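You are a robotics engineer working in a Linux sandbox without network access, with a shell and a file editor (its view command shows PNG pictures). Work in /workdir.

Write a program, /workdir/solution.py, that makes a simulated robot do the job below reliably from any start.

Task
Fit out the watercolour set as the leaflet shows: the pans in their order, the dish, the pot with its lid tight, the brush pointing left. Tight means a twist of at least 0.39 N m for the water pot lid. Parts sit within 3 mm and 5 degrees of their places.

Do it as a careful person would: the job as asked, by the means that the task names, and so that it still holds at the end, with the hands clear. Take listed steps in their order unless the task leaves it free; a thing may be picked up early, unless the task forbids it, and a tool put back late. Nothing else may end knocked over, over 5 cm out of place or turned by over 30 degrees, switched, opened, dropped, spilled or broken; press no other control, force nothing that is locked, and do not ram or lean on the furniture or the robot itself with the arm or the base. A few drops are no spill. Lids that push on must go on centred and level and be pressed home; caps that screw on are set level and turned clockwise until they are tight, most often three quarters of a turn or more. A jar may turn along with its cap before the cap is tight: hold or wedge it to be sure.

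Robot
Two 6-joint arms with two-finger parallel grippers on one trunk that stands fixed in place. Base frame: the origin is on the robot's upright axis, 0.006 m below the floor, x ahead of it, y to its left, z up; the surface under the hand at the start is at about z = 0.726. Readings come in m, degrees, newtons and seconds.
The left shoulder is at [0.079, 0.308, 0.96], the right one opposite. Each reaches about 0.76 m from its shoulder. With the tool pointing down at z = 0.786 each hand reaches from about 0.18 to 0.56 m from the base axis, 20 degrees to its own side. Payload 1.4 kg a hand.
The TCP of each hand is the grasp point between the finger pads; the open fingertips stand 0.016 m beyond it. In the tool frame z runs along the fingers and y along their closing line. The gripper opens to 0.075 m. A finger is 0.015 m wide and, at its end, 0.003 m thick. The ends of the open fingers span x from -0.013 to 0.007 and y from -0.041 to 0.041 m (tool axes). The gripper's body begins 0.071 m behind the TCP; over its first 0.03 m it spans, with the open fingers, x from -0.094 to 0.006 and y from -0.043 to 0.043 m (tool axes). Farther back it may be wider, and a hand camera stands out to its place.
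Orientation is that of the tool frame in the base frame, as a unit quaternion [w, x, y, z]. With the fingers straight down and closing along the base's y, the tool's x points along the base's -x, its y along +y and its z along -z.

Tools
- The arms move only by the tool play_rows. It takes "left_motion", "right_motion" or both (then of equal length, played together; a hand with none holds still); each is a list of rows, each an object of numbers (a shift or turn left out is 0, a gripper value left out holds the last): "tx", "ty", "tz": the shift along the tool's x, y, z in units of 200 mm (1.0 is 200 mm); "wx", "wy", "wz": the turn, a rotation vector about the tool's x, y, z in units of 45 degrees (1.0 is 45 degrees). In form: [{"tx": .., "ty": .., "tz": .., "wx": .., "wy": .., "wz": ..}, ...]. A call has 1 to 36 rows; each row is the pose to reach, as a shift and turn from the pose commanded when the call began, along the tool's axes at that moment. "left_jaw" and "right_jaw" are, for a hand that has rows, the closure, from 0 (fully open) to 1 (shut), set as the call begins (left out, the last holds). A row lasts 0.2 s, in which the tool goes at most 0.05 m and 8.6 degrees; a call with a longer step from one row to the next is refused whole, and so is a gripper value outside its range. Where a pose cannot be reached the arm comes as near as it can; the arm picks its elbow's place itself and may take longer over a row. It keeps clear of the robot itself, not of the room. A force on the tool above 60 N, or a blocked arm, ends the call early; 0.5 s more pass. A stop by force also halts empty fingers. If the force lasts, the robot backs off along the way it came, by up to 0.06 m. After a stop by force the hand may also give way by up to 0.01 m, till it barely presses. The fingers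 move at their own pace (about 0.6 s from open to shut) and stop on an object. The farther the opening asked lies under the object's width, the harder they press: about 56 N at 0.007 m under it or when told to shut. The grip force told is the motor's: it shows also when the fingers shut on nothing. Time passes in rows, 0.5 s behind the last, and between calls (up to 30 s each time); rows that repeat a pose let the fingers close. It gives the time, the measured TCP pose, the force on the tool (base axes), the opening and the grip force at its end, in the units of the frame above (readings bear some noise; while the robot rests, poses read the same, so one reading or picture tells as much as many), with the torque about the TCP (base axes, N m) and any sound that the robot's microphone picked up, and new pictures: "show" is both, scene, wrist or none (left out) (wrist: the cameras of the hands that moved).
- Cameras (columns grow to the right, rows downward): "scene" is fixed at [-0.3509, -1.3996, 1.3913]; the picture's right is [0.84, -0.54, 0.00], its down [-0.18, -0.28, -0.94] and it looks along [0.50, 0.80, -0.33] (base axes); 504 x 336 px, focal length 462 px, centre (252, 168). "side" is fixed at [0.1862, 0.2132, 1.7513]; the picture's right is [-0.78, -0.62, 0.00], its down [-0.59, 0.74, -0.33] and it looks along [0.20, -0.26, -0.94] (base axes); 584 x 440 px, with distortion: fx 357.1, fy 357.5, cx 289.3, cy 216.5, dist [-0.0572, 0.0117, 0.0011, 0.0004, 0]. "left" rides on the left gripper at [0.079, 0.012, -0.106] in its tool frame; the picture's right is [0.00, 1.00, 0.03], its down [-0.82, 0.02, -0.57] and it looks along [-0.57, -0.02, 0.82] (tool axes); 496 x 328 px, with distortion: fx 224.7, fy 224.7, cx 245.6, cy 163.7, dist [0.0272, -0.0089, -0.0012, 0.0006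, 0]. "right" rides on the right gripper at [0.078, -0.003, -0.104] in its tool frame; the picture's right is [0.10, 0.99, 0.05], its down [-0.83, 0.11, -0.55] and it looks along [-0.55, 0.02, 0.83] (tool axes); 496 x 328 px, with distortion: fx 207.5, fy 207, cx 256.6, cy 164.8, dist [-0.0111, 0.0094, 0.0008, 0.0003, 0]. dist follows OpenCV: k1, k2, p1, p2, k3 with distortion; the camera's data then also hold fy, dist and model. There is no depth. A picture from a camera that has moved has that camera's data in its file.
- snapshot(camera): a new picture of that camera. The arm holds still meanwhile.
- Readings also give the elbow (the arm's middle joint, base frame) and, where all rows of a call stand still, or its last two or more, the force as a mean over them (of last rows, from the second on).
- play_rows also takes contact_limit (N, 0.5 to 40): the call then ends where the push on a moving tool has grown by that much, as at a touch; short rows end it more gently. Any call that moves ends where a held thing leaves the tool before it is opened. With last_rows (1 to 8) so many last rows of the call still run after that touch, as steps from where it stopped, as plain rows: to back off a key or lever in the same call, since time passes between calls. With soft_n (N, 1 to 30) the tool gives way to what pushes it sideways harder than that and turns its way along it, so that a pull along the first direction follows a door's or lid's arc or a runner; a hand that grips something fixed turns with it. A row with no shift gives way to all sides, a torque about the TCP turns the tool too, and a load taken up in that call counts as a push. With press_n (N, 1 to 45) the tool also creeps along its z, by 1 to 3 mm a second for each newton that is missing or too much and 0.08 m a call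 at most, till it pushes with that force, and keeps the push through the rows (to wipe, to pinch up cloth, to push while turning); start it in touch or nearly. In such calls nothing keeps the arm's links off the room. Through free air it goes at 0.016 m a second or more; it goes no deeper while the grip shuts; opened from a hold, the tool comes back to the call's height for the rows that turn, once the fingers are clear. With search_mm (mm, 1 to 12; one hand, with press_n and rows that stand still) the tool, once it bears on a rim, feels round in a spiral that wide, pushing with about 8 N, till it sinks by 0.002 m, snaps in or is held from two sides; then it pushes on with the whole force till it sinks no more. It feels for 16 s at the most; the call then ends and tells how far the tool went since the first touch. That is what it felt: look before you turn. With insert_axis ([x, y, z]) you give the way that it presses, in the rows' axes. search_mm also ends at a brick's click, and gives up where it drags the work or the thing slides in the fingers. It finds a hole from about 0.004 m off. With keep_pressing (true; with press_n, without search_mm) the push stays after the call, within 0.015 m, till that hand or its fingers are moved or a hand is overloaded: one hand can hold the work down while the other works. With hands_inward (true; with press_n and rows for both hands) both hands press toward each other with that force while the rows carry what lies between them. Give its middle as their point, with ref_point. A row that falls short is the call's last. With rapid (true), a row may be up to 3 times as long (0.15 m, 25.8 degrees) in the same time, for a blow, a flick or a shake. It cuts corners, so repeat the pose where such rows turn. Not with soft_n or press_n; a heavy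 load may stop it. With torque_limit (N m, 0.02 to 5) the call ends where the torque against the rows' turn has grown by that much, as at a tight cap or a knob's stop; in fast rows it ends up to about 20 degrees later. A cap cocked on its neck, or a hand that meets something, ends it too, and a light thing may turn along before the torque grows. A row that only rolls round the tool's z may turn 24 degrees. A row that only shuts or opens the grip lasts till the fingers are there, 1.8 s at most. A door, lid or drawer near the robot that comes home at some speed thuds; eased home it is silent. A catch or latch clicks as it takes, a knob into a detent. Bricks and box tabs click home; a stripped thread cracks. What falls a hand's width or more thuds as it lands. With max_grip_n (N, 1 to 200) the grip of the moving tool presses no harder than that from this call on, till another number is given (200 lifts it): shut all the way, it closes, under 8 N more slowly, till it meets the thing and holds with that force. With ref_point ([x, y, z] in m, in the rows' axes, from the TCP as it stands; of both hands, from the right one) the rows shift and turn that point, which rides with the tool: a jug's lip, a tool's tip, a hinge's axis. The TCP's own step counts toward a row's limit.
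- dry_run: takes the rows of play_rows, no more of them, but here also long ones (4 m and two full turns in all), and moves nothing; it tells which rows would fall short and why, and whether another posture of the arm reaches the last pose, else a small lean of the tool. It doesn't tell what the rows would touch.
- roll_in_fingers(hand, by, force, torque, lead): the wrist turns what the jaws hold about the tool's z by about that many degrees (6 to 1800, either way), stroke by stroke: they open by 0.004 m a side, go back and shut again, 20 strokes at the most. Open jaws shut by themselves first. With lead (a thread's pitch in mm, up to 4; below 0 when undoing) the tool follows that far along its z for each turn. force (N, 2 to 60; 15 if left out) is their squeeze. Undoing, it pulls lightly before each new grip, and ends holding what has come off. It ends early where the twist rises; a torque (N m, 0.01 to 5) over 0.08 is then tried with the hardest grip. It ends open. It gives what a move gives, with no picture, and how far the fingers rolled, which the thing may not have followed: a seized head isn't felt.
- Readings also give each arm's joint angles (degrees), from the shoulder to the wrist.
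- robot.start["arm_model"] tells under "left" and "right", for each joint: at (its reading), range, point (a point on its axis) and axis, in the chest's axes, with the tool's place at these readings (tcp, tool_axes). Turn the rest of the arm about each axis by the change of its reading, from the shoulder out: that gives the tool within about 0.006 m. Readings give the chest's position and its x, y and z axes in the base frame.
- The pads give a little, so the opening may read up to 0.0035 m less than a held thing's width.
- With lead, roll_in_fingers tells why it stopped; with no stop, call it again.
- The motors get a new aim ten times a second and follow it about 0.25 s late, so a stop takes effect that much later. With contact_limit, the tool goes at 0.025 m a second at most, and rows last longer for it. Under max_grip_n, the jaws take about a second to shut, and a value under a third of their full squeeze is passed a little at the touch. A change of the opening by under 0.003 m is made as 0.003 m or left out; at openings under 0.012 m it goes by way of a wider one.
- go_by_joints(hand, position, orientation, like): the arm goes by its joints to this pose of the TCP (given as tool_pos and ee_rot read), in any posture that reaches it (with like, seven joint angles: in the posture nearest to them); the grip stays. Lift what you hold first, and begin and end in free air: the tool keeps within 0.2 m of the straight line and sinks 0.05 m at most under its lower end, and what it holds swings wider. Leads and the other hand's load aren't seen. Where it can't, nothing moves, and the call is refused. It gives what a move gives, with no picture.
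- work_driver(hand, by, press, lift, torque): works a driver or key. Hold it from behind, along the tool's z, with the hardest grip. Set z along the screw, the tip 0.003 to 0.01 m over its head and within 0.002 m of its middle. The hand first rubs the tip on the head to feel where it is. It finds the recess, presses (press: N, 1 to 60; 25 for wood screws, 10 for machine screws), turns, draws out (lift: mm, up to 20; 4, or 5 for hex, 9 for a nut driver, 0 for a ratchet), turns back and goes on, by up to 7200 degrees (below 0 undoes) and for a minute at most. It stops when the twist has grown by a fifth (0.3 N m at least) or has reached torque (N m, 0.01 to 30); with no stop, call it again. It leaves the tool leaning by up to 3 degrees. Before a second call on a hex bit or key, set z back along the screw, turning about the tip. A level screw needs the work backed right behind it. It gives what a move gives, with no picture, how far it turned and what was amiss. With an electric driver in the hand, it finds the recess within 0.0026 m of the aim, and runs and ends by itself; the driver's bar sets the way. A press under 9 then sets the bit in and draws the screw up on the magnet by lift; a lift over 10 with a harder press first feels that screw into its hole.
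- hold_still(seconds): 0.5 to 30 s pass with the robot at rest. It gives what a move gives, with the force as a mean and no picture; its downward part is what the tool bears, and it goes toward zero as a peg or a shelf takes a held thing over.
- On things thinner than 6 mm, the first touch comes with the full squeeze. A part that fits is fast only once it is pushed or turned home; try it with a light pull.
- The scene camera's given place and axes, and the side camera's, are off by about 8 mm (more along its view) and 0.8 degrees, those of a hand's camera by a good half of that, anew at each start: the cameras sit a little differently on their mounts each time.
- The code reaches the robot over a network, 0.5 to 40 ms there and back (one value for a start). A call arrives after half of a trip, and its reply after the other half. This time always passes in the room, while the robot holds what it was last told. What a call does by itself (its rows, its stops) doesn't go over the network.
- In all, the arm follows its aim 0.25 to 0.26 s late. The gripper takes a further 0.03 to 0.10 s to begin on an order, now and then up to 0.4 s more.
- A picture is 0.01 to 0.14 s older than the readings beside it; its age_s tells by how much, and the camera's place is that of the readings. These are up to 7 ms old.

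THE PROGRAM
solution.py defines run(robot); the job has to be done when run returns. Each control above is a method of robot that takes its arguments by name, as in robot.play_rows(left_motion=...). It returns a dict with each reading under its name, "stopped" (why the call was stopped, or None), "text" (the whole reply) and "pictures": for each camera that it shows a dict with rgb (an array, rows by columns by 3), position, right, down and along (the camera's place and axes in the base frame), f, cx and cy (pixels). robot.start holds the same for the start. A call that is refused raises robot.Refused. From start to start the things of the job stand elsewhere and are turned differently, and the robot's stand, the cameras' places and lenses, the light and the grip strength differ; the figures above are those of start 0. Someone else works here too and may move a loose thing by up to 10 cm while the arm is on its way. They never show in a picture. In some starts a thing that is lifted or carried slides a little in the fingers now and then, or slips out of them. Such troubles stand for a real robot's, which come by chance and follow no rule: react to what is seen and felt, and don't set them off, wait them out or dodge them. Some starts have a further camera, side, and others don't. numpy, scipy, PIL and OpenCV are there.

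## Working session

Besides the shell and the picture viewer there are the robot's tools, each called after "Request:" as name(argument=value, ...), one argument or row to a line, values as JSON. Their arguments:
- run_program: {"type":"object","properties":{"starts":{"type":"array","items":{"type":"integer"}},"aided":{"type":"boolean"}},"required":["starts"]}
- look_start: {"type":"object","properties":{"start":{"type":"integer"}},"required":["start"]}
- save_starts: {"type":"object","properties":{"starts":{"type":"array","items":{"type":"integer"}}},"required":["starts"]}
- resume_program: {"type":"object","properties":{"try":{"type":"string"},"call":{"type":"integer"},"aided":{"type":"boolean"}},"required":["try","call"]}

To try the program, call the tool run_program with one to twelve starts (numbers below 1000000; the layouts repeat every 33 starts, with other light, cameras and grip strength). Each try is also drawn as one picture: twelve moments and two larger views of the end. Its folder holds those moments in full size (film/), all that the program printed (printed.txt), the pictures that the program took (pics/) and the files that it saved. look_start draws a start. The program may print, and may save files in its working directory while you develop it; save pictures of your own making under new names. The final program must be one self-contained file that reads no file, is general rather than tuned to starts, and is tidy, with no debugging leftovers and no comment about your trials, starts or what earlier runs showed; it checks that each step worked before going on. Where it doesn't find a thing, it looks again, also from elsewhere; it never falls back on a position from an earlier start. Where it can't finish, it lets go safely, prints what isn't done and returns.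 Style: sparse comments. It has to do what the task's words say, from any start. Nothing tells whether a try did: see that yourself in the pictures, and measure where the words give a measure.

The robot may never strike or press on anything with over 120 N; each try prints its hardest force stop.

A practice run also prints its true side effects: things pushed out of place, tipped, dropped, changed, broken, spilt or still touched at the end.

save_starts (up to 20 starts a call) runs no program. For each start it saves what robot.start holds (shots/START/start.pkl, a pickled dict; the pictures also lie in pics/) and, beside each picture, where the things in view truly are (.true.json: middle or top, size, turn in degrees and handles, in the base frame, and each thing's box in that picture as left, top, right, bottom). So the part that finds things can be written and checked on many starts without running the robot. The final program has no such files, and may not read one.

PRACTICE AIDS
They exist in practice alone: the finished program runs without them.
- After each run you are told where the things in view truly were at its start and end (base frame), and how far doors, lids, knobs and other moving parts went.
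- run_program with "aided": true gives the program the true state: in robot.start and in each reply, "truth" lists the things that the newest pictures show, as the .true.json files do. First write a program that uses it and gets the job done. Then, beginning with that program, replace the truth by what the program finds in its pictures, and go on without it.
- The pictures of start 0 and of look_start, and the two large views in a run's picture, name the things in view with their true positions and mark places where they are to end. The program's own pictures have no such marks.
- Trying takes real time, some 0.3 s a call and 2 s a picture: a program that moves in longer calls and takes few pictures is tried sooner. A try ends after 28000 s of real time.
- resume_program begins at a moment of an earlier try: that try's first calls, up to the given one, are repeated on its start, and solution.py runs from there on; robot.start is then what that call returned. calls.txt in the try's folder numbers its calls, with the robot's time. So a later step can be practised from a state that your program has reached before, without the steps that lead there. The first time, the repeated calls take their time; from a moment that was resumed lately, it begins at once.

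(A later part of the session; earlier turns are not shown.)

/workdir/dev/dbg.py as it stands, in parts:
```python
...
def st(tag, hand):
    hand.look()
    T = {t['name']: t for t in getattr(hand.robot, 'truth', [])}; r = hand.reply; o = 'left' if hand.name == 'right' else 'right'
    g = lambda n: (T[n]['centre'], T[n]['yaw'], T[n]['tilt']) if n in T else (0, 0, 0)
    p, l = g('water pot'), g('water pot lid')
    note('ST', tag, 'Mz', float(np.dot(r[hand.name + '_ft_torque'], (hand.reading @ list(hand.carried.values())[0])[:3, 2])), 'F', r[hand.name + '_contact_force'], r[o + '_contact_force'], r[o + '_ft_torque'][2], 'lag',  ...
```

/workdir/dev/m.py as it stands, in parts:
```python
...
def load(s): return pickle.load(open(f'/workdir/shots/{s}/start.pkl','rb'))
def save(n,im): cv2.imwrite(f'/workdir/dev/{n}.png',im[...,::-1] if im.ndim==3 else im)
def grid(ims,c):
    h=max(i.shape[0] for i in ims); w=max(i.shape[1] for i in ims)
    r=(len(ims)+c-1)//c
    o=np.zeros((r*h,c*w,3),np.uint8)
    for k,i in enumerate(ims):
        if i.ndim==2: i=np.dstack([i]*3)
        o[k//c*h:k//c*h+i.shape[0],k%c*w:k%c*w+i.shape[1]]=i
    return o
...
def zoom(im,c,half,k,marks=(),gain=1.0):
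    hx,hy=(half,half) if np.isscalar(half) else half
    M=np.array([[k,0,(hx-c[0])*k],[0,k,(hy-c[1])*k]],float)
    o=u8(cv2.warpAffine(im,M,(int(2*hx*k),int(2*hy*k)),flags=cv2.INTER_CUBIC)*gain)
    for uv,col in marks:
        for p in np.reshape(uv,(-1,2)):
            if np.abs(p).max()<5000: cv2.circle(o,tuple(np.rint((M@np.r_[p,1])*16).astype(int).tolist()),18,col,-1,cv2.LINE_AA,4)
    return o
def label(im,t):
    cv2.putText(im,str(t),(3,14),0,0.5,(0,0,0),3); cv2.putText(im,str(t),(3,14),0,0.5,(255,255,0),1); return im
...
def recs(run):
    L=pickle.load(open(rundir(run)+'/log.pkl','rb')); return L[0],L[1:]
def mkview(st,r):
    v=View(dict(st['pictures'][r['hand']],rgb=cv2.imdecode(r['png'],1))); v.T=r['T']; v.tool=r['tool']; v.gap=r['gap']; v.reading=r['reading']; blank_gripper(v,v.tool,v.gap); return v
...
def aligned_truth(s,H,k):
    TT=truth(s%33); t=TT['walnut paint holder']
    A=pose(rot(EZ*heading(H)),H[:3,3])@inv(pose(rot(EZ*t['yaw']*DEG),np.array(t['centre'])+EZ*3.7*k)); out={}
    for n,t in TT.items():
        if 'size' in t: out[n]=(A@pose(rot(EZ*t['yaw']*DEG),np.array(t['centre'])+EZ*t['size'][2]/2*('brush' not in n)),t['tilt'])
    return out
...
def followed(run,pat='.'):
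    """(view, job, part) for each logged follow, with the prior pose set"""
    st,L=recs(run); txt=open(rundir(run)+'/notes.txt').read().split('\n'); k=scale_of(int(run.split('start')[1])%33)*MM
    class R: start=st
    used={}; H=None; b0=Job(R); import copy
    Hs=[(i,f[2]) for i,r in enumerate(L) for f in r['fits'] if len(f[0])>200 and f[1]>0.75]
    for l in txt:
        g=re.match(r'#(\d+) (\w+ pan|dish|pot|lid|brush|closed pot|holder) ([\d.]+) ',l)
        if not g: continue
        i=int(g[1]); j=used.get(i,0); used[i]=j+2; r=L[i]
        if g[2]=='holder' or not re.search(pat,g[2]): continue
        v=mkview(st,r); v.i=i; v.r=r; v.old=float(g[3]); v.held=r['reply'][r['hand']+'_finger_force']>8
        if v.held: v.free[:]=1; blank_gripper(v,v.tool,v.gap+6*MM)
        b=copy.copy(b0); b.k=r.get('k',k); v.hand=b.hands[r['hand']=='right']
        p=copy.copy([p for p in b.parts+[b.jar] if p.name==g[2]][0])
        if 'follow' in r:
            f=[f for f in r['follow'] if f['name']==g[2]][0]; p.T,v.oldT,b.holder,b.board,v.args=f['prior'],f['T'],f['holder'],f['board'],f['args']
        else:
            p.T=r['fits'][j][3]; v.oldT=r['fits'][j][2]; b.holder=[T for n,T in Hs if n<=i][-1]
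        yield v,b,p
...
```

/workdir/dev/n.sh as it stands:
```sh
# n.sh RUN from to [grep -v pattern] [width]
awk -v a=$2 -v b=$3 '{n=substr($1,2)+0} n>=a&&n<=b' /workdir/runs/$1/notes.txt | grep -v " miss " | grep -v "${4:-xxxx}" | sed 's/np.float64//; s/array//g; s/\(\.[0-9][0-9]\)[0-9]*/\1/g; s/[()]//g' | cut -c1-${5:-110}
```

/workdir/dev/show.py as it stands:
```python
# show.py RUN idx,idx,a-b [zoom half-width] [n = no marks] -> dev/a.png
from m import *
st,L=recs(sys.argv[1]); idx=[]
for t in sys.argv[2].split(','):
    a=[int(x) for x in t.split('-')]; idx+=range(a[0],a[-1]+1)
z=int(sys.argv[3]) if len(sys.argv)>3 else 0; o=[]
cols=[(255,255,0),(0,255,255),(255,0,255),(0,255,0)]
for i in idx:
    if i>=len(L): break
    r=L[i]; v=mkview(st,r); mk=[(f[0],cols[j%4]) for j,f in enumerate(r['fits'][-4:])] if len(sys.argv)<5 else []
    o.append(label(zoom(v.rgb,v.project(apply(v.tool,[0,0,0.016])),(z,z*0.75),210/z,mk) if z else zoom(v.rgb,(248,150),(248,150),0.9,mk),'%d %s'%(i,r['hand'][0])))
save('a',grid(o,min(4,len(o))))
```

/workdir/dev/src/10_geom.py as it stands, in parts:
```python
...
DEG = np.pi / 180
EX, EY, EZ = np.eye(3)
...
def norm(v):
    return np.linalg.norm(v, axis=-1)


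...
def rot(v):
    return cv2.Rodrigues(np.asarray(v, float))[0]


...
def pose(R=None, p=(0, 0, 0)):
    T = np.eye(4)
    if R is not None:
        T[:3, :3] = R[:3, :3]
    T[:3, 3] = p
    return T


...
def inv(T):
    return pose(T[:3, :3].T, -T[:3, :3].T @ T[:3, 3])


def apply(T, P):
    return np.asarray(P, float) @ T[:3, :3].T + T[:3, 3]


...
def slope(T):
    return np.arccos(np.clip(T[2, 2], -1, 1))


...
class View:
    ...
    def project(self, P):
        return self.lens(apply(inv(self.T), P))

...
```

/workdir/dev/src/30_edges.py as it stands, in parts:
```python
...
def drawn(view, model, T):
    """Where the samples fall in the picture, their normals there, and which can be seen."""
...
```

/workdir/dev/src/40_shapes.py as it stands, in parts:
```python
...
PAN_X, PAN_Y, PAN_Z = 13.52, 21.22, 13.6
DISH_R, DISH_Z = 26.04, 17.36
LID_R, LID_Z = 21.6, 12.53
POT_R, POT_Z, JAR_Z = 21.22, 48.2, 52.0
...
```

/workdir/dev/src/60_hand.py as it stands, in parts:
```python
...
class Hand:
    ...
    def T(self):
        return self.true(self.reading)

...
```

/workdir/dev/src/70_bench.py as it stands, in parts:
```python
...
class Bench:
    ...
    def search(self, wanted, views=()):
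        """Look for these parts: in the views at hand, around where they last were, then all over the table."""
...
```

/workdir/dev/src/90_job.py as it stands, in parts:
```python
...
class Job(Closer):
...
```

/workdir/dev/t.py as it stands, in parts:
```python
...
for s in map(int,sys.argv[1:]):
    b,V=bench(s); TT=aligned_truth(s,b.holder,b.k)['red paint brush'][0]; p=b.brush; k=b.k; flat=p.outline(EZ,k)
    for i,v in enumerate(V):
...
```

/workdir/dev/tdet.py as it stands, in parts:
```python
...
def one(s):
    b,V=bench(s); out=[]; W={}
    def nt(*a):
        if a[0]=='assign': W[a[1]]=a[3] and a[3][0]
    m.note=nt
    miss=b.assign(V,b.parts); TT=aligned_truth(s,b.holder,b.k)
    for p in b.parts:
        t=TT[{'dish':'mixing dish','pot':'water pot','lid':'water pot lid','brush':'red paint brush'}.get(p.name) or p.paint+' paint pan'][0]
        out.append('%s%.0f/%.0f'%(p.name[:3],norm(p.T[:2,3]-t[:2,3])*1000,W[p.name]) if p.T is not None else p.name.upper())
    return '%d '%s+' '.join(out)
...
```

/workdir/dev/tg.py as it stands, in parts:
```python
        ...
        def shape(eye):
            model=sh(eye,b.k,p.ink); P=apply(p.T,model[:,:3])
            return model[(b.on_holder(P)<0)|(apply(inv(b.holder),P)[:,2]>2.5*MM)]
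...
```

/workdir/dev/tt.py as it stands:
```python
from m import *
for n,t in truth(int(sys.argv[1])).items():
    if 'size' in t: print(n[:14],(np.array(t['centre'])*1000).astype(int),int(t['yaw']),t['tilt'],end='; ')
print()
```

View /workdir/dev/a.png

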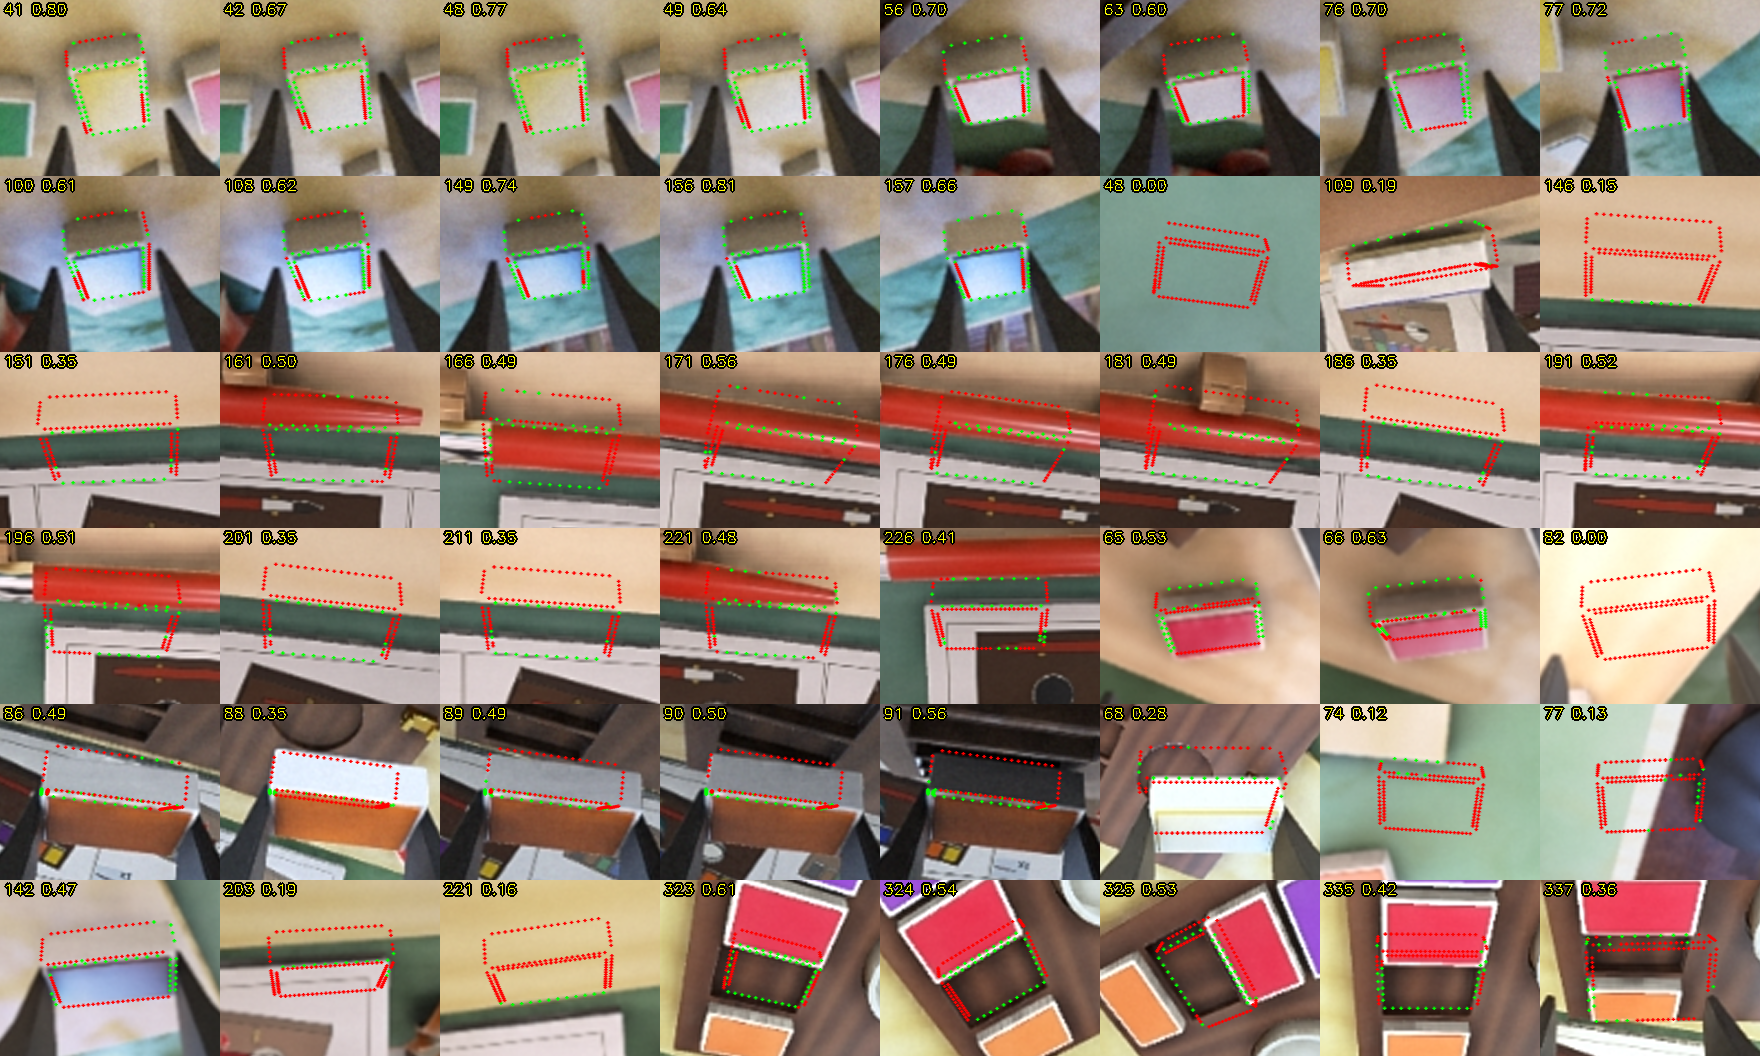

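```bash
cd /workdir/dev; sh n.sh 022_start0 88 102 "holder" 100; python3 show.py 022_start0 90,91,92,93,94,95,96,97 80
```

```text
#88 blue pan 1 119 [ 0.19 -0.71 -0.02 -0. -0. 0.48] loose 0.08 1.89
#88 reach 16.3 [ 0.62 -1.18 -0.28 0.09 0.02 0.31]
#89 blue pan 0.93 111 [-0.16 -0.24 0.6 -0. -0. -0.16] loose 0.09 2.04
#89 reach 0 [ 0.26 -0.17 1.31 -0.13 -0.13 0.09]
#90 blue pan 0.95 114 [ 0.32 0.89 -0.23 -0. -0. -0.24] loose 0.08 1.96
#90 reach 0 [-0.47 0.81 -0.07 0.15 0.11 -0.2 ]
#90 gap 40 40.9
#91 blue pan 0.99 110 [-0.05 0.21 -0.21 -0.01 -0. -0.07] loose 0.07 1.71
#91 entry [-1 -1 0] 0.31 [0.58 0.7 inf inf]
#92 blue pan 0.99 110 [ 0.12 -0.05 -0.14 -0.06 -0.01 0.26] loose 0.05 1.22
#93 blue pan 1 111 [ 0.19 -0.1 -0.16 0.01 -0. -0.04] loose 0.01 1.19
#93 AT [ 0.92 1.39 10.08 6.93 -10.77 0.21] F [-5.1, 5.4, 1.6]
#93 TRY blue pan [-1 -1 0] off [-0.7 -0.49 1.15]
#93 stage [2.72 1.3 1.33] -1.35
#93 stage [-1.24 -2.26 0. ] -3.89
#93 stage [ 2.75 -3.29 4.2 ] 0.13
#93 DONE False
#94 blue pan 1 111 [ 0.15 -0.11 -0.19 -0. -0. -0.07] loose 0.04 1.28
#95 blue pan 0.99 110 [ 0.04 -0. 0.02 -0.01 0.02 0.09] loose 0.01 1.02
#95 AT [ 3.93 -3.39 12.4 -7.01 -11.4 0. ] F [-1.0, 0.3, 1.8]
#96 blue pan 1 111 [ 0.13 -0.08 -0.05 -0.01 0.01 0.05] loose -0.00 0.92
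#96 AT [ 1.14 -1.78 7.94 -6.83 -10.8 -0.03] F [-5.0, 3.1, 0.7]
#96 TRY blue pan [-1 1 0] off [-0.72 0.27 -0.99]
#96 stage [ 2.17 -1.97 -0.95] -3.65
#96 stage [-0.86 1.23 -0.13] -4.1
#96 stage [1.5 1.45 4.45] 0.24
#96 DONE False
#97 blue pan 0.99 110 [-0.01 0.02 0.03 -0. -0. -0.01] loose 0.05 1.3
#98 blue pan 0.99 110 [-0.04 0.03 0.03 -0.01 -0. 0.02] loose 0.02 1.1
#98 AT [ 3.5 3.53 10.08 6.93 -11.19 0.09] F [-5.8, 6.1, 1.4]
#99 blue pan 1 111 [-0. -0.01 -0.03 0.03 0. -0.14] loose 0.01 1.11
#99 AT [ 2.34 3.68 10.01 7.05 -10.97 0.03] F [-3.4, 3.6, 1.5]
#99 TRY blue pan [-1 -1 0] off [-0.03 1.1 1.05]
#99 stage [ 2.7 2.43 -0.72] -3.34
#99 stage [ 3.8 -1.1 4.72] 0.48
#99 DONE False
#100 blue pan 1 110 [-0.32 0.18 0.24 -0.01 -0.01 0.03] loose 0.08 1.69
#101 blue pan 0.99 110 [ 0.31 -0.24 -0.21 -0.02 0.02 0.12] loose 0.03 0.98
#101 AT [ 3.23 -4.92 11.02 -7. -11.35 -0.11] F [-1.1, 0.6, 2.2]
#102 blue pan 1 111 [ 0.42 -0.34 -0.32 -0.01 0.01 0.08] loose 0.00 0.99
#102 AT [ 2.22 -2.77 8.14 -6.93 -10.91 -0.22] F [-3.1, 2.1, 2.1]
#102 TRY blue pan [-1 1 0] off [-0.56 0.21 -0.8 ]
#102 stage [ 3.67 -2.53 -0.26] -2.91
#102 stage [-1.54 2.03 0.96] -3.27
#102 stage [-0.37 2.23 4.85] 0.52
#102 DONE False
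#102 TROUBLE the blue pan doesn't go in
```

View /workdir/dev/a.png

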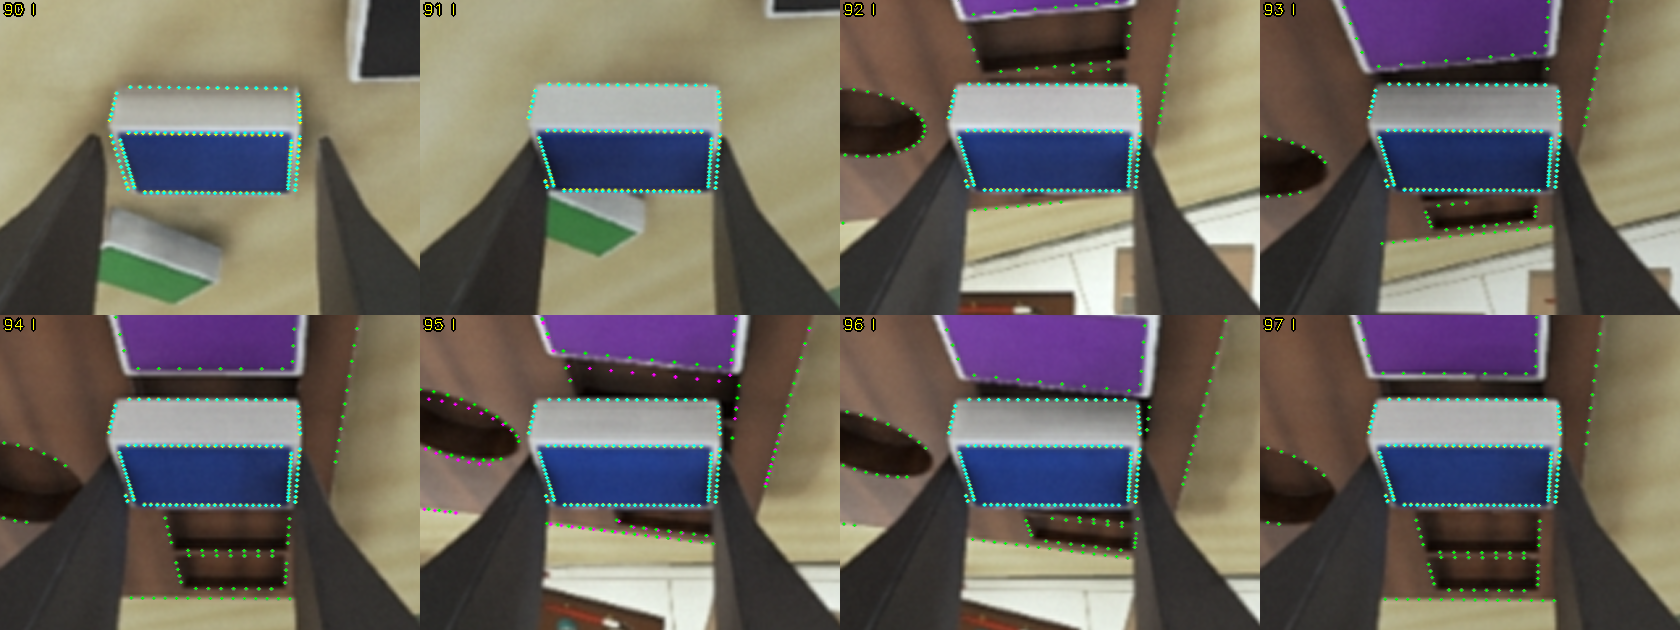

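```bash
cd /workdir/dev; cat src/20_kin.py | sed -n 1,61p; cat > ms.py <<'E'
import re,sys,glob,numpy as np,pickle
np.set_printoptions(precision=2,suppress=True,linewidth=170)
for d in sorted(glob.glob('/workdir/runs/%s_*/notes.txt'%sys.argv[1])):
    L=pickle.load(open(d.replace('notes.txt','log.pkl'),'rb'))[1:]; R={'left':[],'right':[]}
    for l in open(d):
        if ' miss ' in l:
            i=int(l.split()[0][1:]); R[L[i]['hand']].append([np.array(x.split(),float) for x in re.findall(r'\[(.*?)\]',l)])
    for h,r in R.items():
        r=np.array(r)
        if len(r): print(d.split('/')[3][9:],h[0],len(r),np.median(r[:,2],0),'sd',1.48*np.median(abs(r[:,2]-np.median(r[:,2],0)),0))
E
python3 ms.py 022; grep -h "^#9[2-9] miss" ../runs/022_start0/notes.txt | sed 's/.*trail//' 
```

```text
# ---------------------------------------------------------------- kinematics

DOWN = np.diag([-1.0, 1.0, -1.0])


class Chain:
    """Base yaw, three parallel pitch joints, wrist yaw and wrist roll."""

    def __init__(self, model, chest):
        self.used = [i for i, a in enumerate(model["axis"]) if norm(a) > 0.5]
        pick = lambda key: np.array(model[key], float)[self.used]
        self.at, self.limits = pick("at") * DEG, pick("range") * DEG
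        self.points, self.axes = apply(chest, pick("point")), unit(pick("axis") @ chest[:3, :3].T)
        self.tool = chest @ pose(squared(model["tool_axes"]).T, model["tcp"])
        square = self.at.copy()
        square[4] = self.limits[4].mean()
        self.tool, self.points, self.axes = self.walk(square)
        self.at = square
        a, p = self.axes, self.points
        self.wrist = p[4] + a[4] * np.dot(p[5] - p[4], a[4])
        self.wrist_in_tool = apply(inv(self.tool), self.wrist)
        self.outward = np.cross(a[1], EZ)
        self.base = p[0]

    def walk(self, q):
        T, points, axes = np.eye(4), [], []
        for p, a, d in zip(self.points, self.axes, q - self.at):
            points.append(apply(T, p))
            axes.append(T[:3, :3] @ a)
            R = rot(a * d)
            T = T @ pose(R, p - R @ p)
        return T @ self.tool, np.array(points), np.array(axes)

    def solve(self, T):
        """Joint angles for the pose, and the room (radians) to the nearest limit; below 0 it is out of reach."""
        a, p = self.axes, self.points
        wrist = apply(T, self.wrist_in_tool) - p[0]
        yaw = wrap(np.arctan2(wrist[1], wrist[0]) - np.arctan2(self.outward[1], self.outward[0]))
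        back = rot(-yaw * EZ)
        frame = np.column_stack([self.outward, a[1], EZ])
        flat = lambda v: complex(v @ frame[:, 0], -v @ EZ)
        R = back @ T[:3, :3] @ self.tool[:3, :3].T
        v = R @ a[5]
        d5 = np.arcsin(np.clip(v @ a[1], -1, 1)) * np.sign(np.cross(a[4], a[5]) @ a[1])
        pitch = np.angle(flat(v) / flat(a[5]))
        rest = rot(-a[4] * d5) @ rot(-a[1] * pitch) @ R @ a[4]
        d6 = np.arctan2(np.cross(a[4], rest) @ a[5], a[4] @ rest)
        goal = flat(back @ wrist + p[0] - p[1]) - flat(self.wrist - p[3]) * np.exp(1j * pitch)
        upper, fore = flat(p[2] - p[1]), flat(p[3] - p[2])
        stretch = (abs(goal) ** 2 - abs(upper) ** 2 - abs(fore) ** 2) / (2 * abs(upper) * abs(fore))
        bend = np.arccos(np.clip(stretch, -1, 0.995))
        d3 = bend - np.angle(fore / upper)
        d2 = np.angle(goal / (upper + fore * np.exp(1j * d3)))
        q = self.at + np.array([yaw * np.sign(a[0][2]), d2, d3, pitch - d2 - d3, d5, d6])
        q[[0, 3, 5]] = wrap(q[[0, 3, 5]])
        room = min(np.min(q - self.limits[:, 0]), np.min(self.limits[:, 1] - q))
        return q, min(room, 1.5 * (0.99 - stretch))

    def nearest(self, T, more=0):
        """The pose with the joints turned on by more, as far as they go."""
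        return self.walk(np.clip(self.solve(T)[0] + more, *self.limits.T))[0]
0 l 48 [ 0.03  0.24  0.06 -0.57 -0.47 -0.53] sd [0.07 0.13 0.27 0.37 0.17 0.13]
0 r 50 [-0.05  0.15  0.   -0.43 -0.55 -0.6 ] sd [0.06 0.16 0.24 0.3  0.12 0.17]
1 l 33 [ 0.01  0.3  -0.08 -0.35 -0.45 -0.68] sd [0.06 0.19 0.25 0.33 0.15 0.21]
1 r 38 [-0.04  0.16  0.16 -0.62 -0.35 -0.51] sd [0.09 0.21 0.2  0.15 0.12 0.24]
11 l 101 [-0.08  0.23  0.03 -0.47 -0.34 -0.58] sd [0.07 0.28 0.55 0.34 0.15 0.16]
11 r 16 [-0.01  0.21  0.09 -0.41 -0.45 -0.49] sd [0.07 0.16 0.16 0.42 0.18 0.16]
2 l 32 [-0.05  0.41 -0.07 -0.49 -0.4  -0.56] sd [0.05 0.25 0.37 0.44 0.24 0.17]
2 r 44 [ 0.01  0.26 -0.04 -0.43 -0.48 -0.59] sd [0.09 0.18 0.18 0.24 0.17 0.13]
3 l 41 [ 0.03  0.23  0.01 -0.32 -0.41 -0.55] sd [0.04 0.18 0.3  0.38 0.13 0.13]
3 r 84 [-0.04  0.24  0.07 -0.49 -0.45 -0.49] sd [0.06 0.16 0.27 0.31 0.18 0.16]
4 l 41 [-0.02  0.25  0.05 -0.46 -0.33 -0.56] sd [0.06 0.21 0.33 0.3  0.19 0.15]
4 r 42 [-0.06  0.23 -0.08 -0.41 -0.45 -0.44] sd [0.07 0.14 0.34 0.27 0.17 0.18]
5 l 86 [ 0.45 -0.28  0.88 -0.6  -0.49 -0.66] sd [0.14 0.27 0.56 0.34 0.11 0.17]
5 r 22 [ 0.01  0.11  0.23 -0.69 -0.33 -0.57] sd [0.12 0.15 0.18 0.41 0.24 0.15]
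6 l 35 [ 0.01  0.14  0.13 -0.57 -0.51 -0.68] sd [0.09 0.15 0.22 0.22 0.15 0.16]
6 r 104 [-0.06  0.06  0.32 -0.74 -0.59 -0.52] sd [0.07 0.17 0.28 0.36 0.2  0.18]
9 l 52 [-0.02  0.44  0.03 -0.49 -0.54 -0.64] sd [0.06 0.41 0.43 0.44 0.15 0.19]
9 r 41 [-0.11  0.26 -0.41 -0.16 -0.68 -0.44] sd [0.1  0.15 0.27 0.43 0.19 0.21]
 [ 0.04 0.18 0.24 -1.07 -0.28 -0.68]
 [-0.03 0.28 0.21 -0.84 -0.6 -0.57]
 [-0.09 0.18 0.14 -0.79 -0.6 -0.59]
 [ 0.02 0.07 0.23 -0.72 -0.4 -0.39]
 [ 0.01 0.28 0.16 -0.91 -0.45 -0.54]
```

```bash
cd /workdir/dev; cat > at.py <<'E'
# at.py RUN [all]: entry attempts
import re,sys,glob,numpy as np
tot={}
for d in sorted(glob.glob('/workdir/runs/%s*/notes.txt'%sys.argv[1])):
    cur=None; pl=''
    for l in open(d):
        w=l.split()
        if len(w)<2: continue
        if w[1]=='plan': pl=re.search(r'(left|right) pitch (\S+) width (\S+)',l); pl='%s p%s w%s'%(pl[1][0],pl[2][:4],pl[3][:2])
        if w[1]=='TRY': name=l.split('TRY ')[1].split(' [')[0]; e=np.array(re.findall(r'\[(.*?)\]',l)[0].split(),float); cur='s%s %s %s %s (%.1f,%.1f)'%(d.split('/')[3][9:],w[0],name[:4],pl,e[0],e[1])
        if w[1]=='stage': a=np.array(re.findall(r'\[(.*?)\]',l)[0].split(),float); cur+=' |%.0f %.0f z%.1f'%(a[0],a[1],float(w[-1]))
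        if w[1]=='sink': cur+=' >%.1f'%float(w[-1])
        if w[1]=='DONE':
            t=tot.setdefault(name.split()[-1],[0,0]); t[1]+=1; t[0]+=w[2]=='True'
            if w[2]!='True' or len(sys.argv)>2: print(cur.replace('.0,',',').replace('.0)',')'),w[2][0])
print(tot)
E
python3 at.py 022 | grep -v "^s9"
```

```text
s0 #93 blue l p20 w40 (-1,-1) |3 1 z-1.4 |-1 -2 z-3.9 |3 -3 z0.1 F
s0 #96 blue l p20 w40 (-1,1) |2 -2 z-3.6 |-1 1 z-4.1 |2 1 z0.2 F
s0 #99 blue l p20 w40 (-1,-1) |3 2 z-3.3 |4 -1 z0.5 F
s0 #102 blue l p20 w40 (-1,1) |4 -3 z-2.9 |-2 2 z-3.3 |-0 2 z0.5 F
s0 #106 blue l p20 w40 (-1,-1) |3 2 z-1.0 |0 -2 z-3.0 |1 -2 z-0.0 F
s0 #109 blue l p20 w40 (-1,1) |3 -2 z-1.4 |-1 1 z-3.6 |2 2 z0.1 F
s0 #114 blue l p20 w40 (-1,-1) |4 3 z-0.2 |-1 -2 z-3.3 |-0 -4 z0.1 F
s0 #117 blue l p20 w40 (-1,1) |3 -3 z-2.0 |-1 2 z-3.2 |0 2 z0.1 F
s0 #259 brus r p10 w10 (0,0) |-1 1 z-3.5 >-6.7 F
s1 #56 oran l p10 w41 (1,-1) |-1 3 z1.3 F
s11 #119 gree l p28 w26 (-1,1) |2 -2 z0.2 |0 -1 z-0.1 F
s11 #135 brow l p28 w26 (-1,1) |3 -1 z-0.4 |-2 4 z0.8 F
s11 #447 clos r p28 w43 (-1,0.3) |3 0 z1.1 F
s11 #459 brus r p0 w11 (0,0) |-0 0 z-1.5 >-4.5 >-4.9 F
s3 #53 yell r p20 w41 (1,-1) |-2 2 z-1.4 |-1 -1 z-1.1 |-1 -3 z0.5 F
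s3 #56 yell r p20 w41 (1,1) |-2 -2 z-1.9 |-2 -1 z-1.5 |-2 2 z0.1 F
s3 #60 yell r p20 w41 (1,-1) |-3 3 z-1.9 |-1 -2 z-1.4 |2 -3 z-0.4 F
s3 #66 yell r p20 w41 (1,1) |-3 -4 z-2.4 |2 1 z-2.9 |1 3 z0.7 F
s3 #146 brow l p20 w41 (1,-1) |-3 2 z-2.5 |1 1 z-3.8 |-1 1 z-0.1 F
s3 #151 brow l p20 w41 (1,1) |-2 -2 z-2.5 |2 2 z-2.4 |0 2 z-3.0 >-0.4 F
s4 #46 yell l p28 w42 (1,1) |-3 -2 z-2.3 |-1 1 z-3.2 |0 -2 z-0.5 F
s4 #57 oran l p20 w42 (1,1) |-2 -2 z-2.5 |-0 0 z-2.8 |2 -3 z-2.3 >-2.0 F
s4 #141 dish r p10 w52 (0.9,0.3) |-2 -0 z-2.8 |1 1 z-3.2 |1 1 z-0.6 F
s4 #143 dish r p10 w52 (-0.9,-0.3) |2 1 z-2.5 |-2 -2 z-3.8 |-3 -1 z-1.7 >-1.8 F
s4 #146 dish r p10 w52 (0.9,0.3) |-3 -1 z-2.3 |2 1 z-2.7 |1 1 z-1.0 >-1.0 F
s4 #149 dish r p10 w52 (-0.9,-0.3) |3 1 z-2.5 |-1 0 z-4.3 |-3 -1 z-2.1 >-2.2 F
s4 #155 dish r p10 w52 (-0.8,-0.6) |2 1 z-1.6 |1 -1 z-2.9 |-0 -0 z-1.0 >-0.3 F
s4 #159 dish r p10 w52 (0.8,0.6) |-2 -2 z-2.1 |3 3 z-3.6 |4 2 z-1.0 >-0.7 F
s4 #162 dish r p10 w52 (-0.8,-0.6) |2 3 z-1.9 |-0 0 z-2.4 |0 -0 z-0.7 >0.0 F
s4 #165 dish r p10 w52 (0.8,0.6) |-2 -2 z-1.1 |2 3 z-3.8 |4 2 z-1.0 >-0.6 F
s5 #106 red  l p10 w41 (1,1) |-1 -0 z-3.0 |-0 2 z-2.2 |-1 -0 z-0.6 >0.0 F
s5 #110 red  l p10 w41 (1,-1) |-3 3 z-2.0 |2 0 z-1.2 |5 -3 z0.2 F
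s5 #125 purp l p10 w41 (1,-1) |-2 3 z-1.0 |2 -0 z-0.9 |1 -1 z0.3 F
s5 #478 lid r p20 w42 (-0.3,0.9) |0 -2 z-1.0 |-1 2 z-2.6 |-0 2 z-1.1 >-0.8 F
s5 #482 lid r p20 w42 (-0.3,0.9) |1 -3 z-2.6 |-1 2 z-2.3 |-1 2 z-1.4 >-1.1 F
s6 #51 yell r p28 w43 (1,-1) |-2 2 z-2.5 |0 -3 z-3.2 |-1 -5 z0.1 F
s6 #55 yell r p28 w43 (1,1) |-3 -2 z-1.4 |1 2 z-3.4 |-1 4 z0.2 F
s6 #58 yell r p28 w43 (1,-1) |-4 3 z-0.6 |0 -2 z-3.5 |0 -6 z0.1 F
s6 #61 yell r p28 w43 (1,1) |-5 -3 z-0.6 |2 3 z-3.0 |1 3 z-0.5 F
s6 #66 yell r p28 w43 (1,-1) |-2 2 z-3.2 |0 -3 z-3.9 |-1 -3 z-0.4 F
s6 #69 yell r p28 w43 (1,1) |-3 -2 z-2.5 |0 2 z-2.9 |-1 3 z-0.4 F
s6 #71 yell r p28 w43 (1,-1) |-3 3 z-2.1 |1 -2 z-2.9 |0 -6 z0.0 F
s6 #74 yell r p28 w43 (1,1) |-3 -2 z-4.0 |1 3 z-3.5 |0 5 z-0.3 F
s6 #192 yell r p28 w43 (1,-1) |-3 3 z-2.3 |0 -2 z-2.6 |0 -4 z-0.2 F
s6 #197 yell r p28 w43 (1,1) |-2 -2 z-2.6 |0 2 z-2.7 |-1 4 z-0.1 F
s6 #199 yell r p28 w43 (1,-1) |-5 3 z-0.3 |1 -1 z-2.6 |-0 -6 z-0.3 F
s6 #203 yell r p28 w43 (1,1) |-4 -2 z-2.8 |1 3 z-1.9 |1 5 z-0.2 F
s6 #222 dish r p20 w53 (0.9,0.4) |-2 -2 z-2.4 |1 -1 z-3.4 |-2 -1 z0.9 F
s6 #225 dish r p20 w53 (0.9,0.4) |-3 -2 z-1.9 |2 -0 z-2.7 |-3 -1 z1.1 F
s6 #228 dish r p20 w53 (0.9,0.4) |-3 -1 z-0.9 |2 -0 z-3.2 |-0 -1 z0.6 F
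s6 #233 dish r p20 w53 (0.9,0.4) |-3 -2 z-2.6 |2 0 z-2.7 |2 -1 z1.0 F
{'pan': [62, 96], 'dish': [8, 20], 'pot': [18, 20], 'lid': [9, 11], 'brush': [8, 10]}
```

```bash
cd /workdir/dev; cat > sm.py <<'E'
# sm.py half RUN:idx,idx RUN:idx ... -> a.png  (final pose of followed parts)
from m import *
z=int(sys.argv[1]); o=[]
for a in sys.argv[2:]:
    run,idx=a.split(':'); run=run.replace('_','_start'); I=[]
    for t in idx.split(','):
        q=[int(x) for x in t.split('-')]; I+=range(q[0],q[-1]+1)
    st,L=recs(run)
    class R: start=st
    b=Job(R)
    for i in I:
        r=L[i]; v=mkview(st,r); mk=[]; tag=''
        for f in r.get('follow',[]):
            p=[p for p in b.parts+[b.jar] if p.name==f['name']][0]
            uv,_,seen=drawn(v,p.shape(apply(inv(f['T']),v.T[:3,3]),r['k']),f['T']); mk.append((uv[seen][::2],(0,255,0)))
            tr=[t for t in r['reply'].get('truth',[])+r.get('truth',[]) if t['name'].endswith(p.name.replace(' pan',' paint pan').replace('closed ',''))]
            tag=' est%.0f'%(slope(f['T'])/DEG)+(' true%d'%tr[-1]['tilt'] if tr else '')
        o.append(label(zoom(v.rgb,v.project(apply(v.tool,[0,0,0.016])),(z,z*0.75),160/z,mk) if z else zoom(v.rgb,(248,150),(248,150),0.75,mk),'%s %d%s'%(run.split('start')[1],i,r['hand'][0])+tag))
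save('a',grid(o,min(5,len(o))))
E
python3 sm.py 90 022_4:137,139,141,144,147 022_6:47,49,51,52,55,218,220,222,223,225 022_3:49,51,53,54,56; sh n.sh 022_start4 133 141 "holder" 90
```

```text
#133 black pan 1 94 [-0.08 0.29 0.53 -0. -0. -0.24] loose 0.00 0.50
#133 HOME black pan 0.17 -0.58 0.24 [0.27 0.11 0.53]
#133 plan dish 0.00 0.00 0.00 0.00 right pitch 10 width 52.6 False
#134 dish 0.85 119 [ 0.62 -0.32 0.4 -0. 0. -0. ] loose -0.06 4.27
#135 dish 0.86 119 [ 0.43 0.5 -0.15 0. 0. 0. ] loose -0.10 2.48
#135 reach 19 [ 1.56 0.71 0.95 0.17 -0.4 -0.19]
#136 dish 0.75 103 [ 2.73 0.78 -3.53 -0. 0. -0. ] loose 0.03 2.6
#136 reach 0 [ 3.38 0.17 -4.01 0. -0.07 0.14]
#137 dish 0.75 104 [ 0.77 -0.21 -0.75 -0. 0. -0. ] loose 0.06 2.33
#137 reach 0 [ 2. 0.77 -0.46 0.15 -0.07 -0.19]
#137 gap 51.2 52.6
#138 dish 0.8 96 [-3.21 0.16 4.52 -0. -0. 0. ] loose 0.02 1.13
#138 entry [ 0.94 0.35 -0. ] 8.19 [0.12 0. ]
#139 dish 0.66 79 [ 0.06 -0.72 1.03 0. 0. 0. ] loose 0.00 2.14
#140 dish 0.82 99 [-0.1 0.27 -0.43 0. -0. 0. ] loose 0.00 1.2
#140 AT [-0.55 -2.06 8.69 -4.33 10.21 0.01] F [-5.8, -2.5, 1.4]
#141 dish 0.8 96 [-0.07 0.26 -0.35 0. -0. 0. ] loose 0.00 1.33
#141 AT [-0.77 -1.17 8.84 -3.94 10.15 0.05] F [-0.7, -0.1, 2.0]
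#141 TRY dish [ 0.94 0.35 -0. ] off [ 0.97 -0.47 -0.17]
#141 stage [-2.44 -0.07 -0.4 ] -2.81
#141 stage [1.37 1.34 0.7 ] -3.24
#141 stage [0.77 0.58 3.69] -0.58
#141 DONE False
```

View /workdir/dev/a.png

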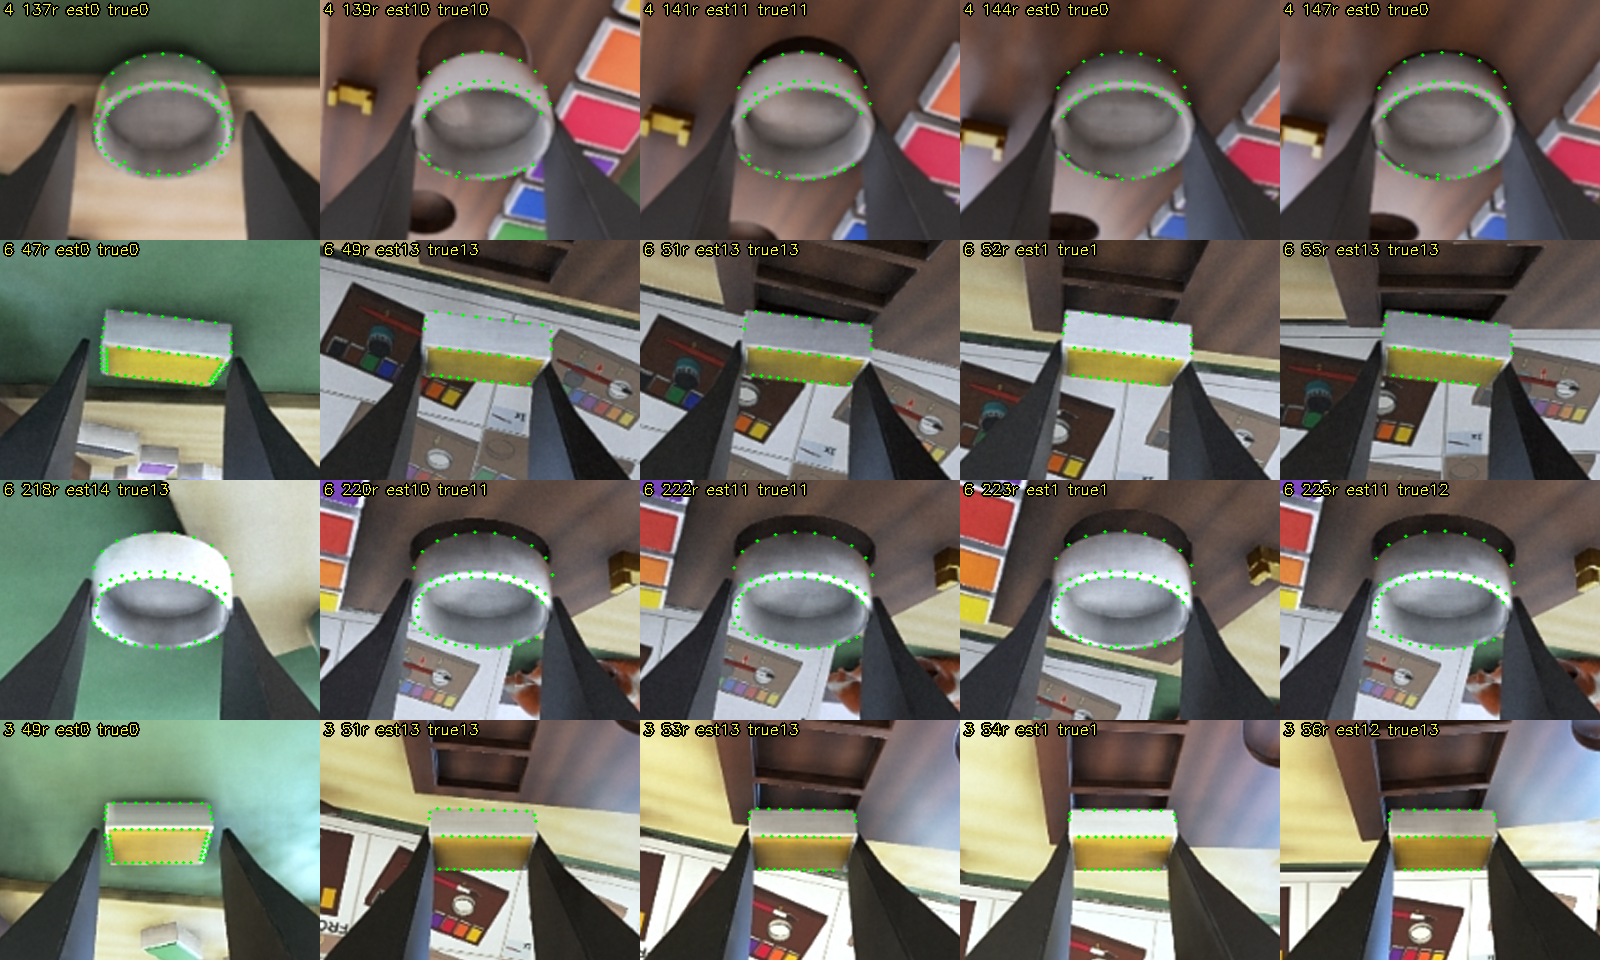

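```bash
cd /workdir/dev; cat > er.py <<'E'
# er.py RUN: perception error (est - true, holder frame) at each TRY
from m import *
np.set_printoptions(precision=1); A={}
for d in sorted(glob.glob('/workdir/runs/%s*/notes.txt'%sys.argv[1])):
    run=d.split('/')[3]; st,L=recs(run); last=None
    for l in open(d):
        w=l.split()
        if len(w)<2: continue
        if w[1]=='TRY':
            r=L[int(w[0][1:])]; f=r['follow'][-1]; k=r['k']; T={t['name']:t for t in r['reply']['truth']}; e=None
            nm=f['name']; n={'dish':'mixing dish','pot':'water pot','lid':'water pot lid','closed pot':'water pot lid','brush':'red paint brush'}.get(nm,nm.replace(' pan',' paint pan'))
            if n in T and 'walnut paint holder' in T and T['walnut paint holder']['tilt']<1:
                h=T['walnut paint holder']; H=pose(rot(EZ*h['yaw']*DEG),np.array(h['centre'])+EZ*3.7*k)
                hz={'dish':DISH_Z,'pot':POT_Z,'lid':LID_Z,'closed pot':LID_Z,'brush':0}.get(nm,PAN_Z)
                e=(apply(inv(f['holder'])@f['T'],-EZ*hz/2*k)-apply(inv(H),T[n]['centre']))*1000; i=w[0]
        if w[1]=='DONE' and e is not None and norm(e)<20:
            A.setdefault((nm.split()[-1],w[2]=='True'),[]).append(e)
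            if w[2]!='True' and last!=nm: print(run[9:],i,nm,e,end='; '); last=nm
print()
for k,e in sorted(A.items()): print(k,len(e),np.mean(e,0),np.std(e,0),np.abs(e).max(0))
E
python3 er.py 022; python3 tt.py 3; sh n.sh 022_start3 39 50 "holder\|reach\|loose" 90
```

```text
0 #93 blue pan [-1.1  0.4 -0.5]; 0 #259 brush [ 1.5 -1.  -1.1]; 11 #119 green pan [-1.1 -2.2  1.3]; 11 #135 brown pan [-0.4 -0.7  1.3]; 11 #447 closed pot [-1.5 -0.  -1.6]; 11 #459 brush [-1.4  2.2 -0.9]; 3 #53 yellow pan [1.8 2.2 0.4]; 3 #146 brown pan [1.2 0.7 0.8]; 4 #46 yellow pan [-0.4  0.1 -0.3]; 4 #57 orange pan [ 0.2 -0.1  0.1]; 4 #141 dish [-2.7 -0.2  2. ]; 5 #106 red pan [-0.6  0.5 -0.4]; 5 #125 purple pan [ 0.3 -0.4  0. ]; 5 #478 lid [-0.2  1.8 -0.3]; 6 #51 yellow pan [-0.6  0.4 -0.5]; 6 #222 dish [2.9 0.8 1.4]; 9 #886 pot [ 1.1  0.2 -0.9]; 
('brush', False) 2 [ 0.   0.6 -1. ] [1.4 1.6 0.1] [1.5 2.2 1.1]
('brush', True) 7 [ 1.1 -0.1 -0.9] [1.3 1.  1.2] [2.7 1.9 2.9]
('dish', False) 12 [1.  0.4 1.4] [2.5 0.8 0.9] [4.9 2.  3.1]
('dish', True) 7 [-0.1 -0.5  1. ] [0.7 0.9 0.5] [1.3 1.6 2.2]
('lid', False) 2 [-0.3  1.7 -0.5] [0.1 0.1 0.3] [0.4 1.8 0.8]
('lid', True) 8 [ 0.2  0.2 -0.2] [0.8 0.6 0.7] [1.5 1.1 1.4]
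('pan', False) 33 [0.1 0.1 0.1] [0.8 1.  0.9] [1.9 2.9 2.9]
('pan', True) 51 [0.3 0.  0.2] [1.  0.9 0.8] [2.9 2.2 2.2]
('pot', False) 2 [-0.2  0.1 -1.2] [1.3 0.1 0.4] [1.5 0.2 1.6]
('pot', True) 16 [ 0.3  0.  -0.3] [1.  0.8 1.1] [1.7 1.4 2.9]
walnut paint h [447 -86 745] -180 0; yellow paint p [632 231 735] 78 0; orange paint p [502 294 726] 90 0; red paint pan [716 198 735] 64 0; purple paint p [672  65 735] -131 0; blue paint pan [579 158 735] 107 0; green paint pa [514  97 735] 118 0; brown paint pa [508 166 735] -122 0; black paint pa [589 106 735] -137 0; mixing dish [ 404 -247  736] 113 0; water pot [ 398 -365  751] -120 0; red paint brus [ 594 -312  743] -104 0; water pot lid [ 511 -320  734] 129 0; watercolour wo [551 -75 731] -104 0; watercolour le [ 775 -177  851] -105 0; 
#39 leaflet 16 [0 1 2 3 4 5 6 7]
#39 assign yellow pan 0.19 3.80, [623.52, 253.38, 740.64], [1.1 , 1.02, 0.6 ]
#39 assign orange pan 0.08 12.86, [488.65, 311.54, 732.03], [1.05, 0.72, 0.47]
#39 assign red pan 0.20 2.64, [712.46, 224.11, 740.64], [1.03, 0.27, 0.35]
#39 assign purple pan 0.10 6.61, [668.5 , 86.85, 740.64], [0.67, 0.35, 0.85]
#39 assign blue pan 0.07 10.79, [572.44, 176.78, 740.64], [0.32, 0.47, 0.93]
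#39 assign green pan 0.03 19.21, [508.17, 113.27, 740.64], [0.36, 0.73, 0.38]
#39 assign brown pan 0.05 23.10, [500.3 , 182.1 , 740.64], [0.69, 0.4 , 0.31]
#39 assign black pan 0.09 12.22, [583.61, 124.58, 740.64], [0.32, 0.28, 0.29]
#39 assign dish 0.05 10.47, [ 411.62, -237.27, 744.32], [0.79, 0.81, 0.77]
#39 assign pot 0.06 8.44, [ 409.27, -356.22, 774.5 ], [0.11, 0.28, 0.25]
#39 assign lid 0.05 9.94, [ 521.59, -305.77, 739.6 ], [0.23, 0.22, 0.22]
#39 assign brush 0.06 8.31, [ 605.26, -294.42, 741.52], [0.77, 0.56, 0.36]
#39 plan yellow pan 2.31 0.55 inf 0.23 left pitch 20 width 26.5 [329.5 78.72 732.03]
#40 plan yellow pan 2.42 0.61 inf 0.23 left pitch 28 width 26.5 [394.25 96.28 732.03]
#44 gap 25.4 26.5
#46 plan yellow pan 0.32 0.09 0.23 0.23 right pitch 20 width 41.5 False
#49 gap 40.3 41.5
#50 entry [ 1 -1 0] 9.05 [ inf 7.01 0.53 0.61]
```

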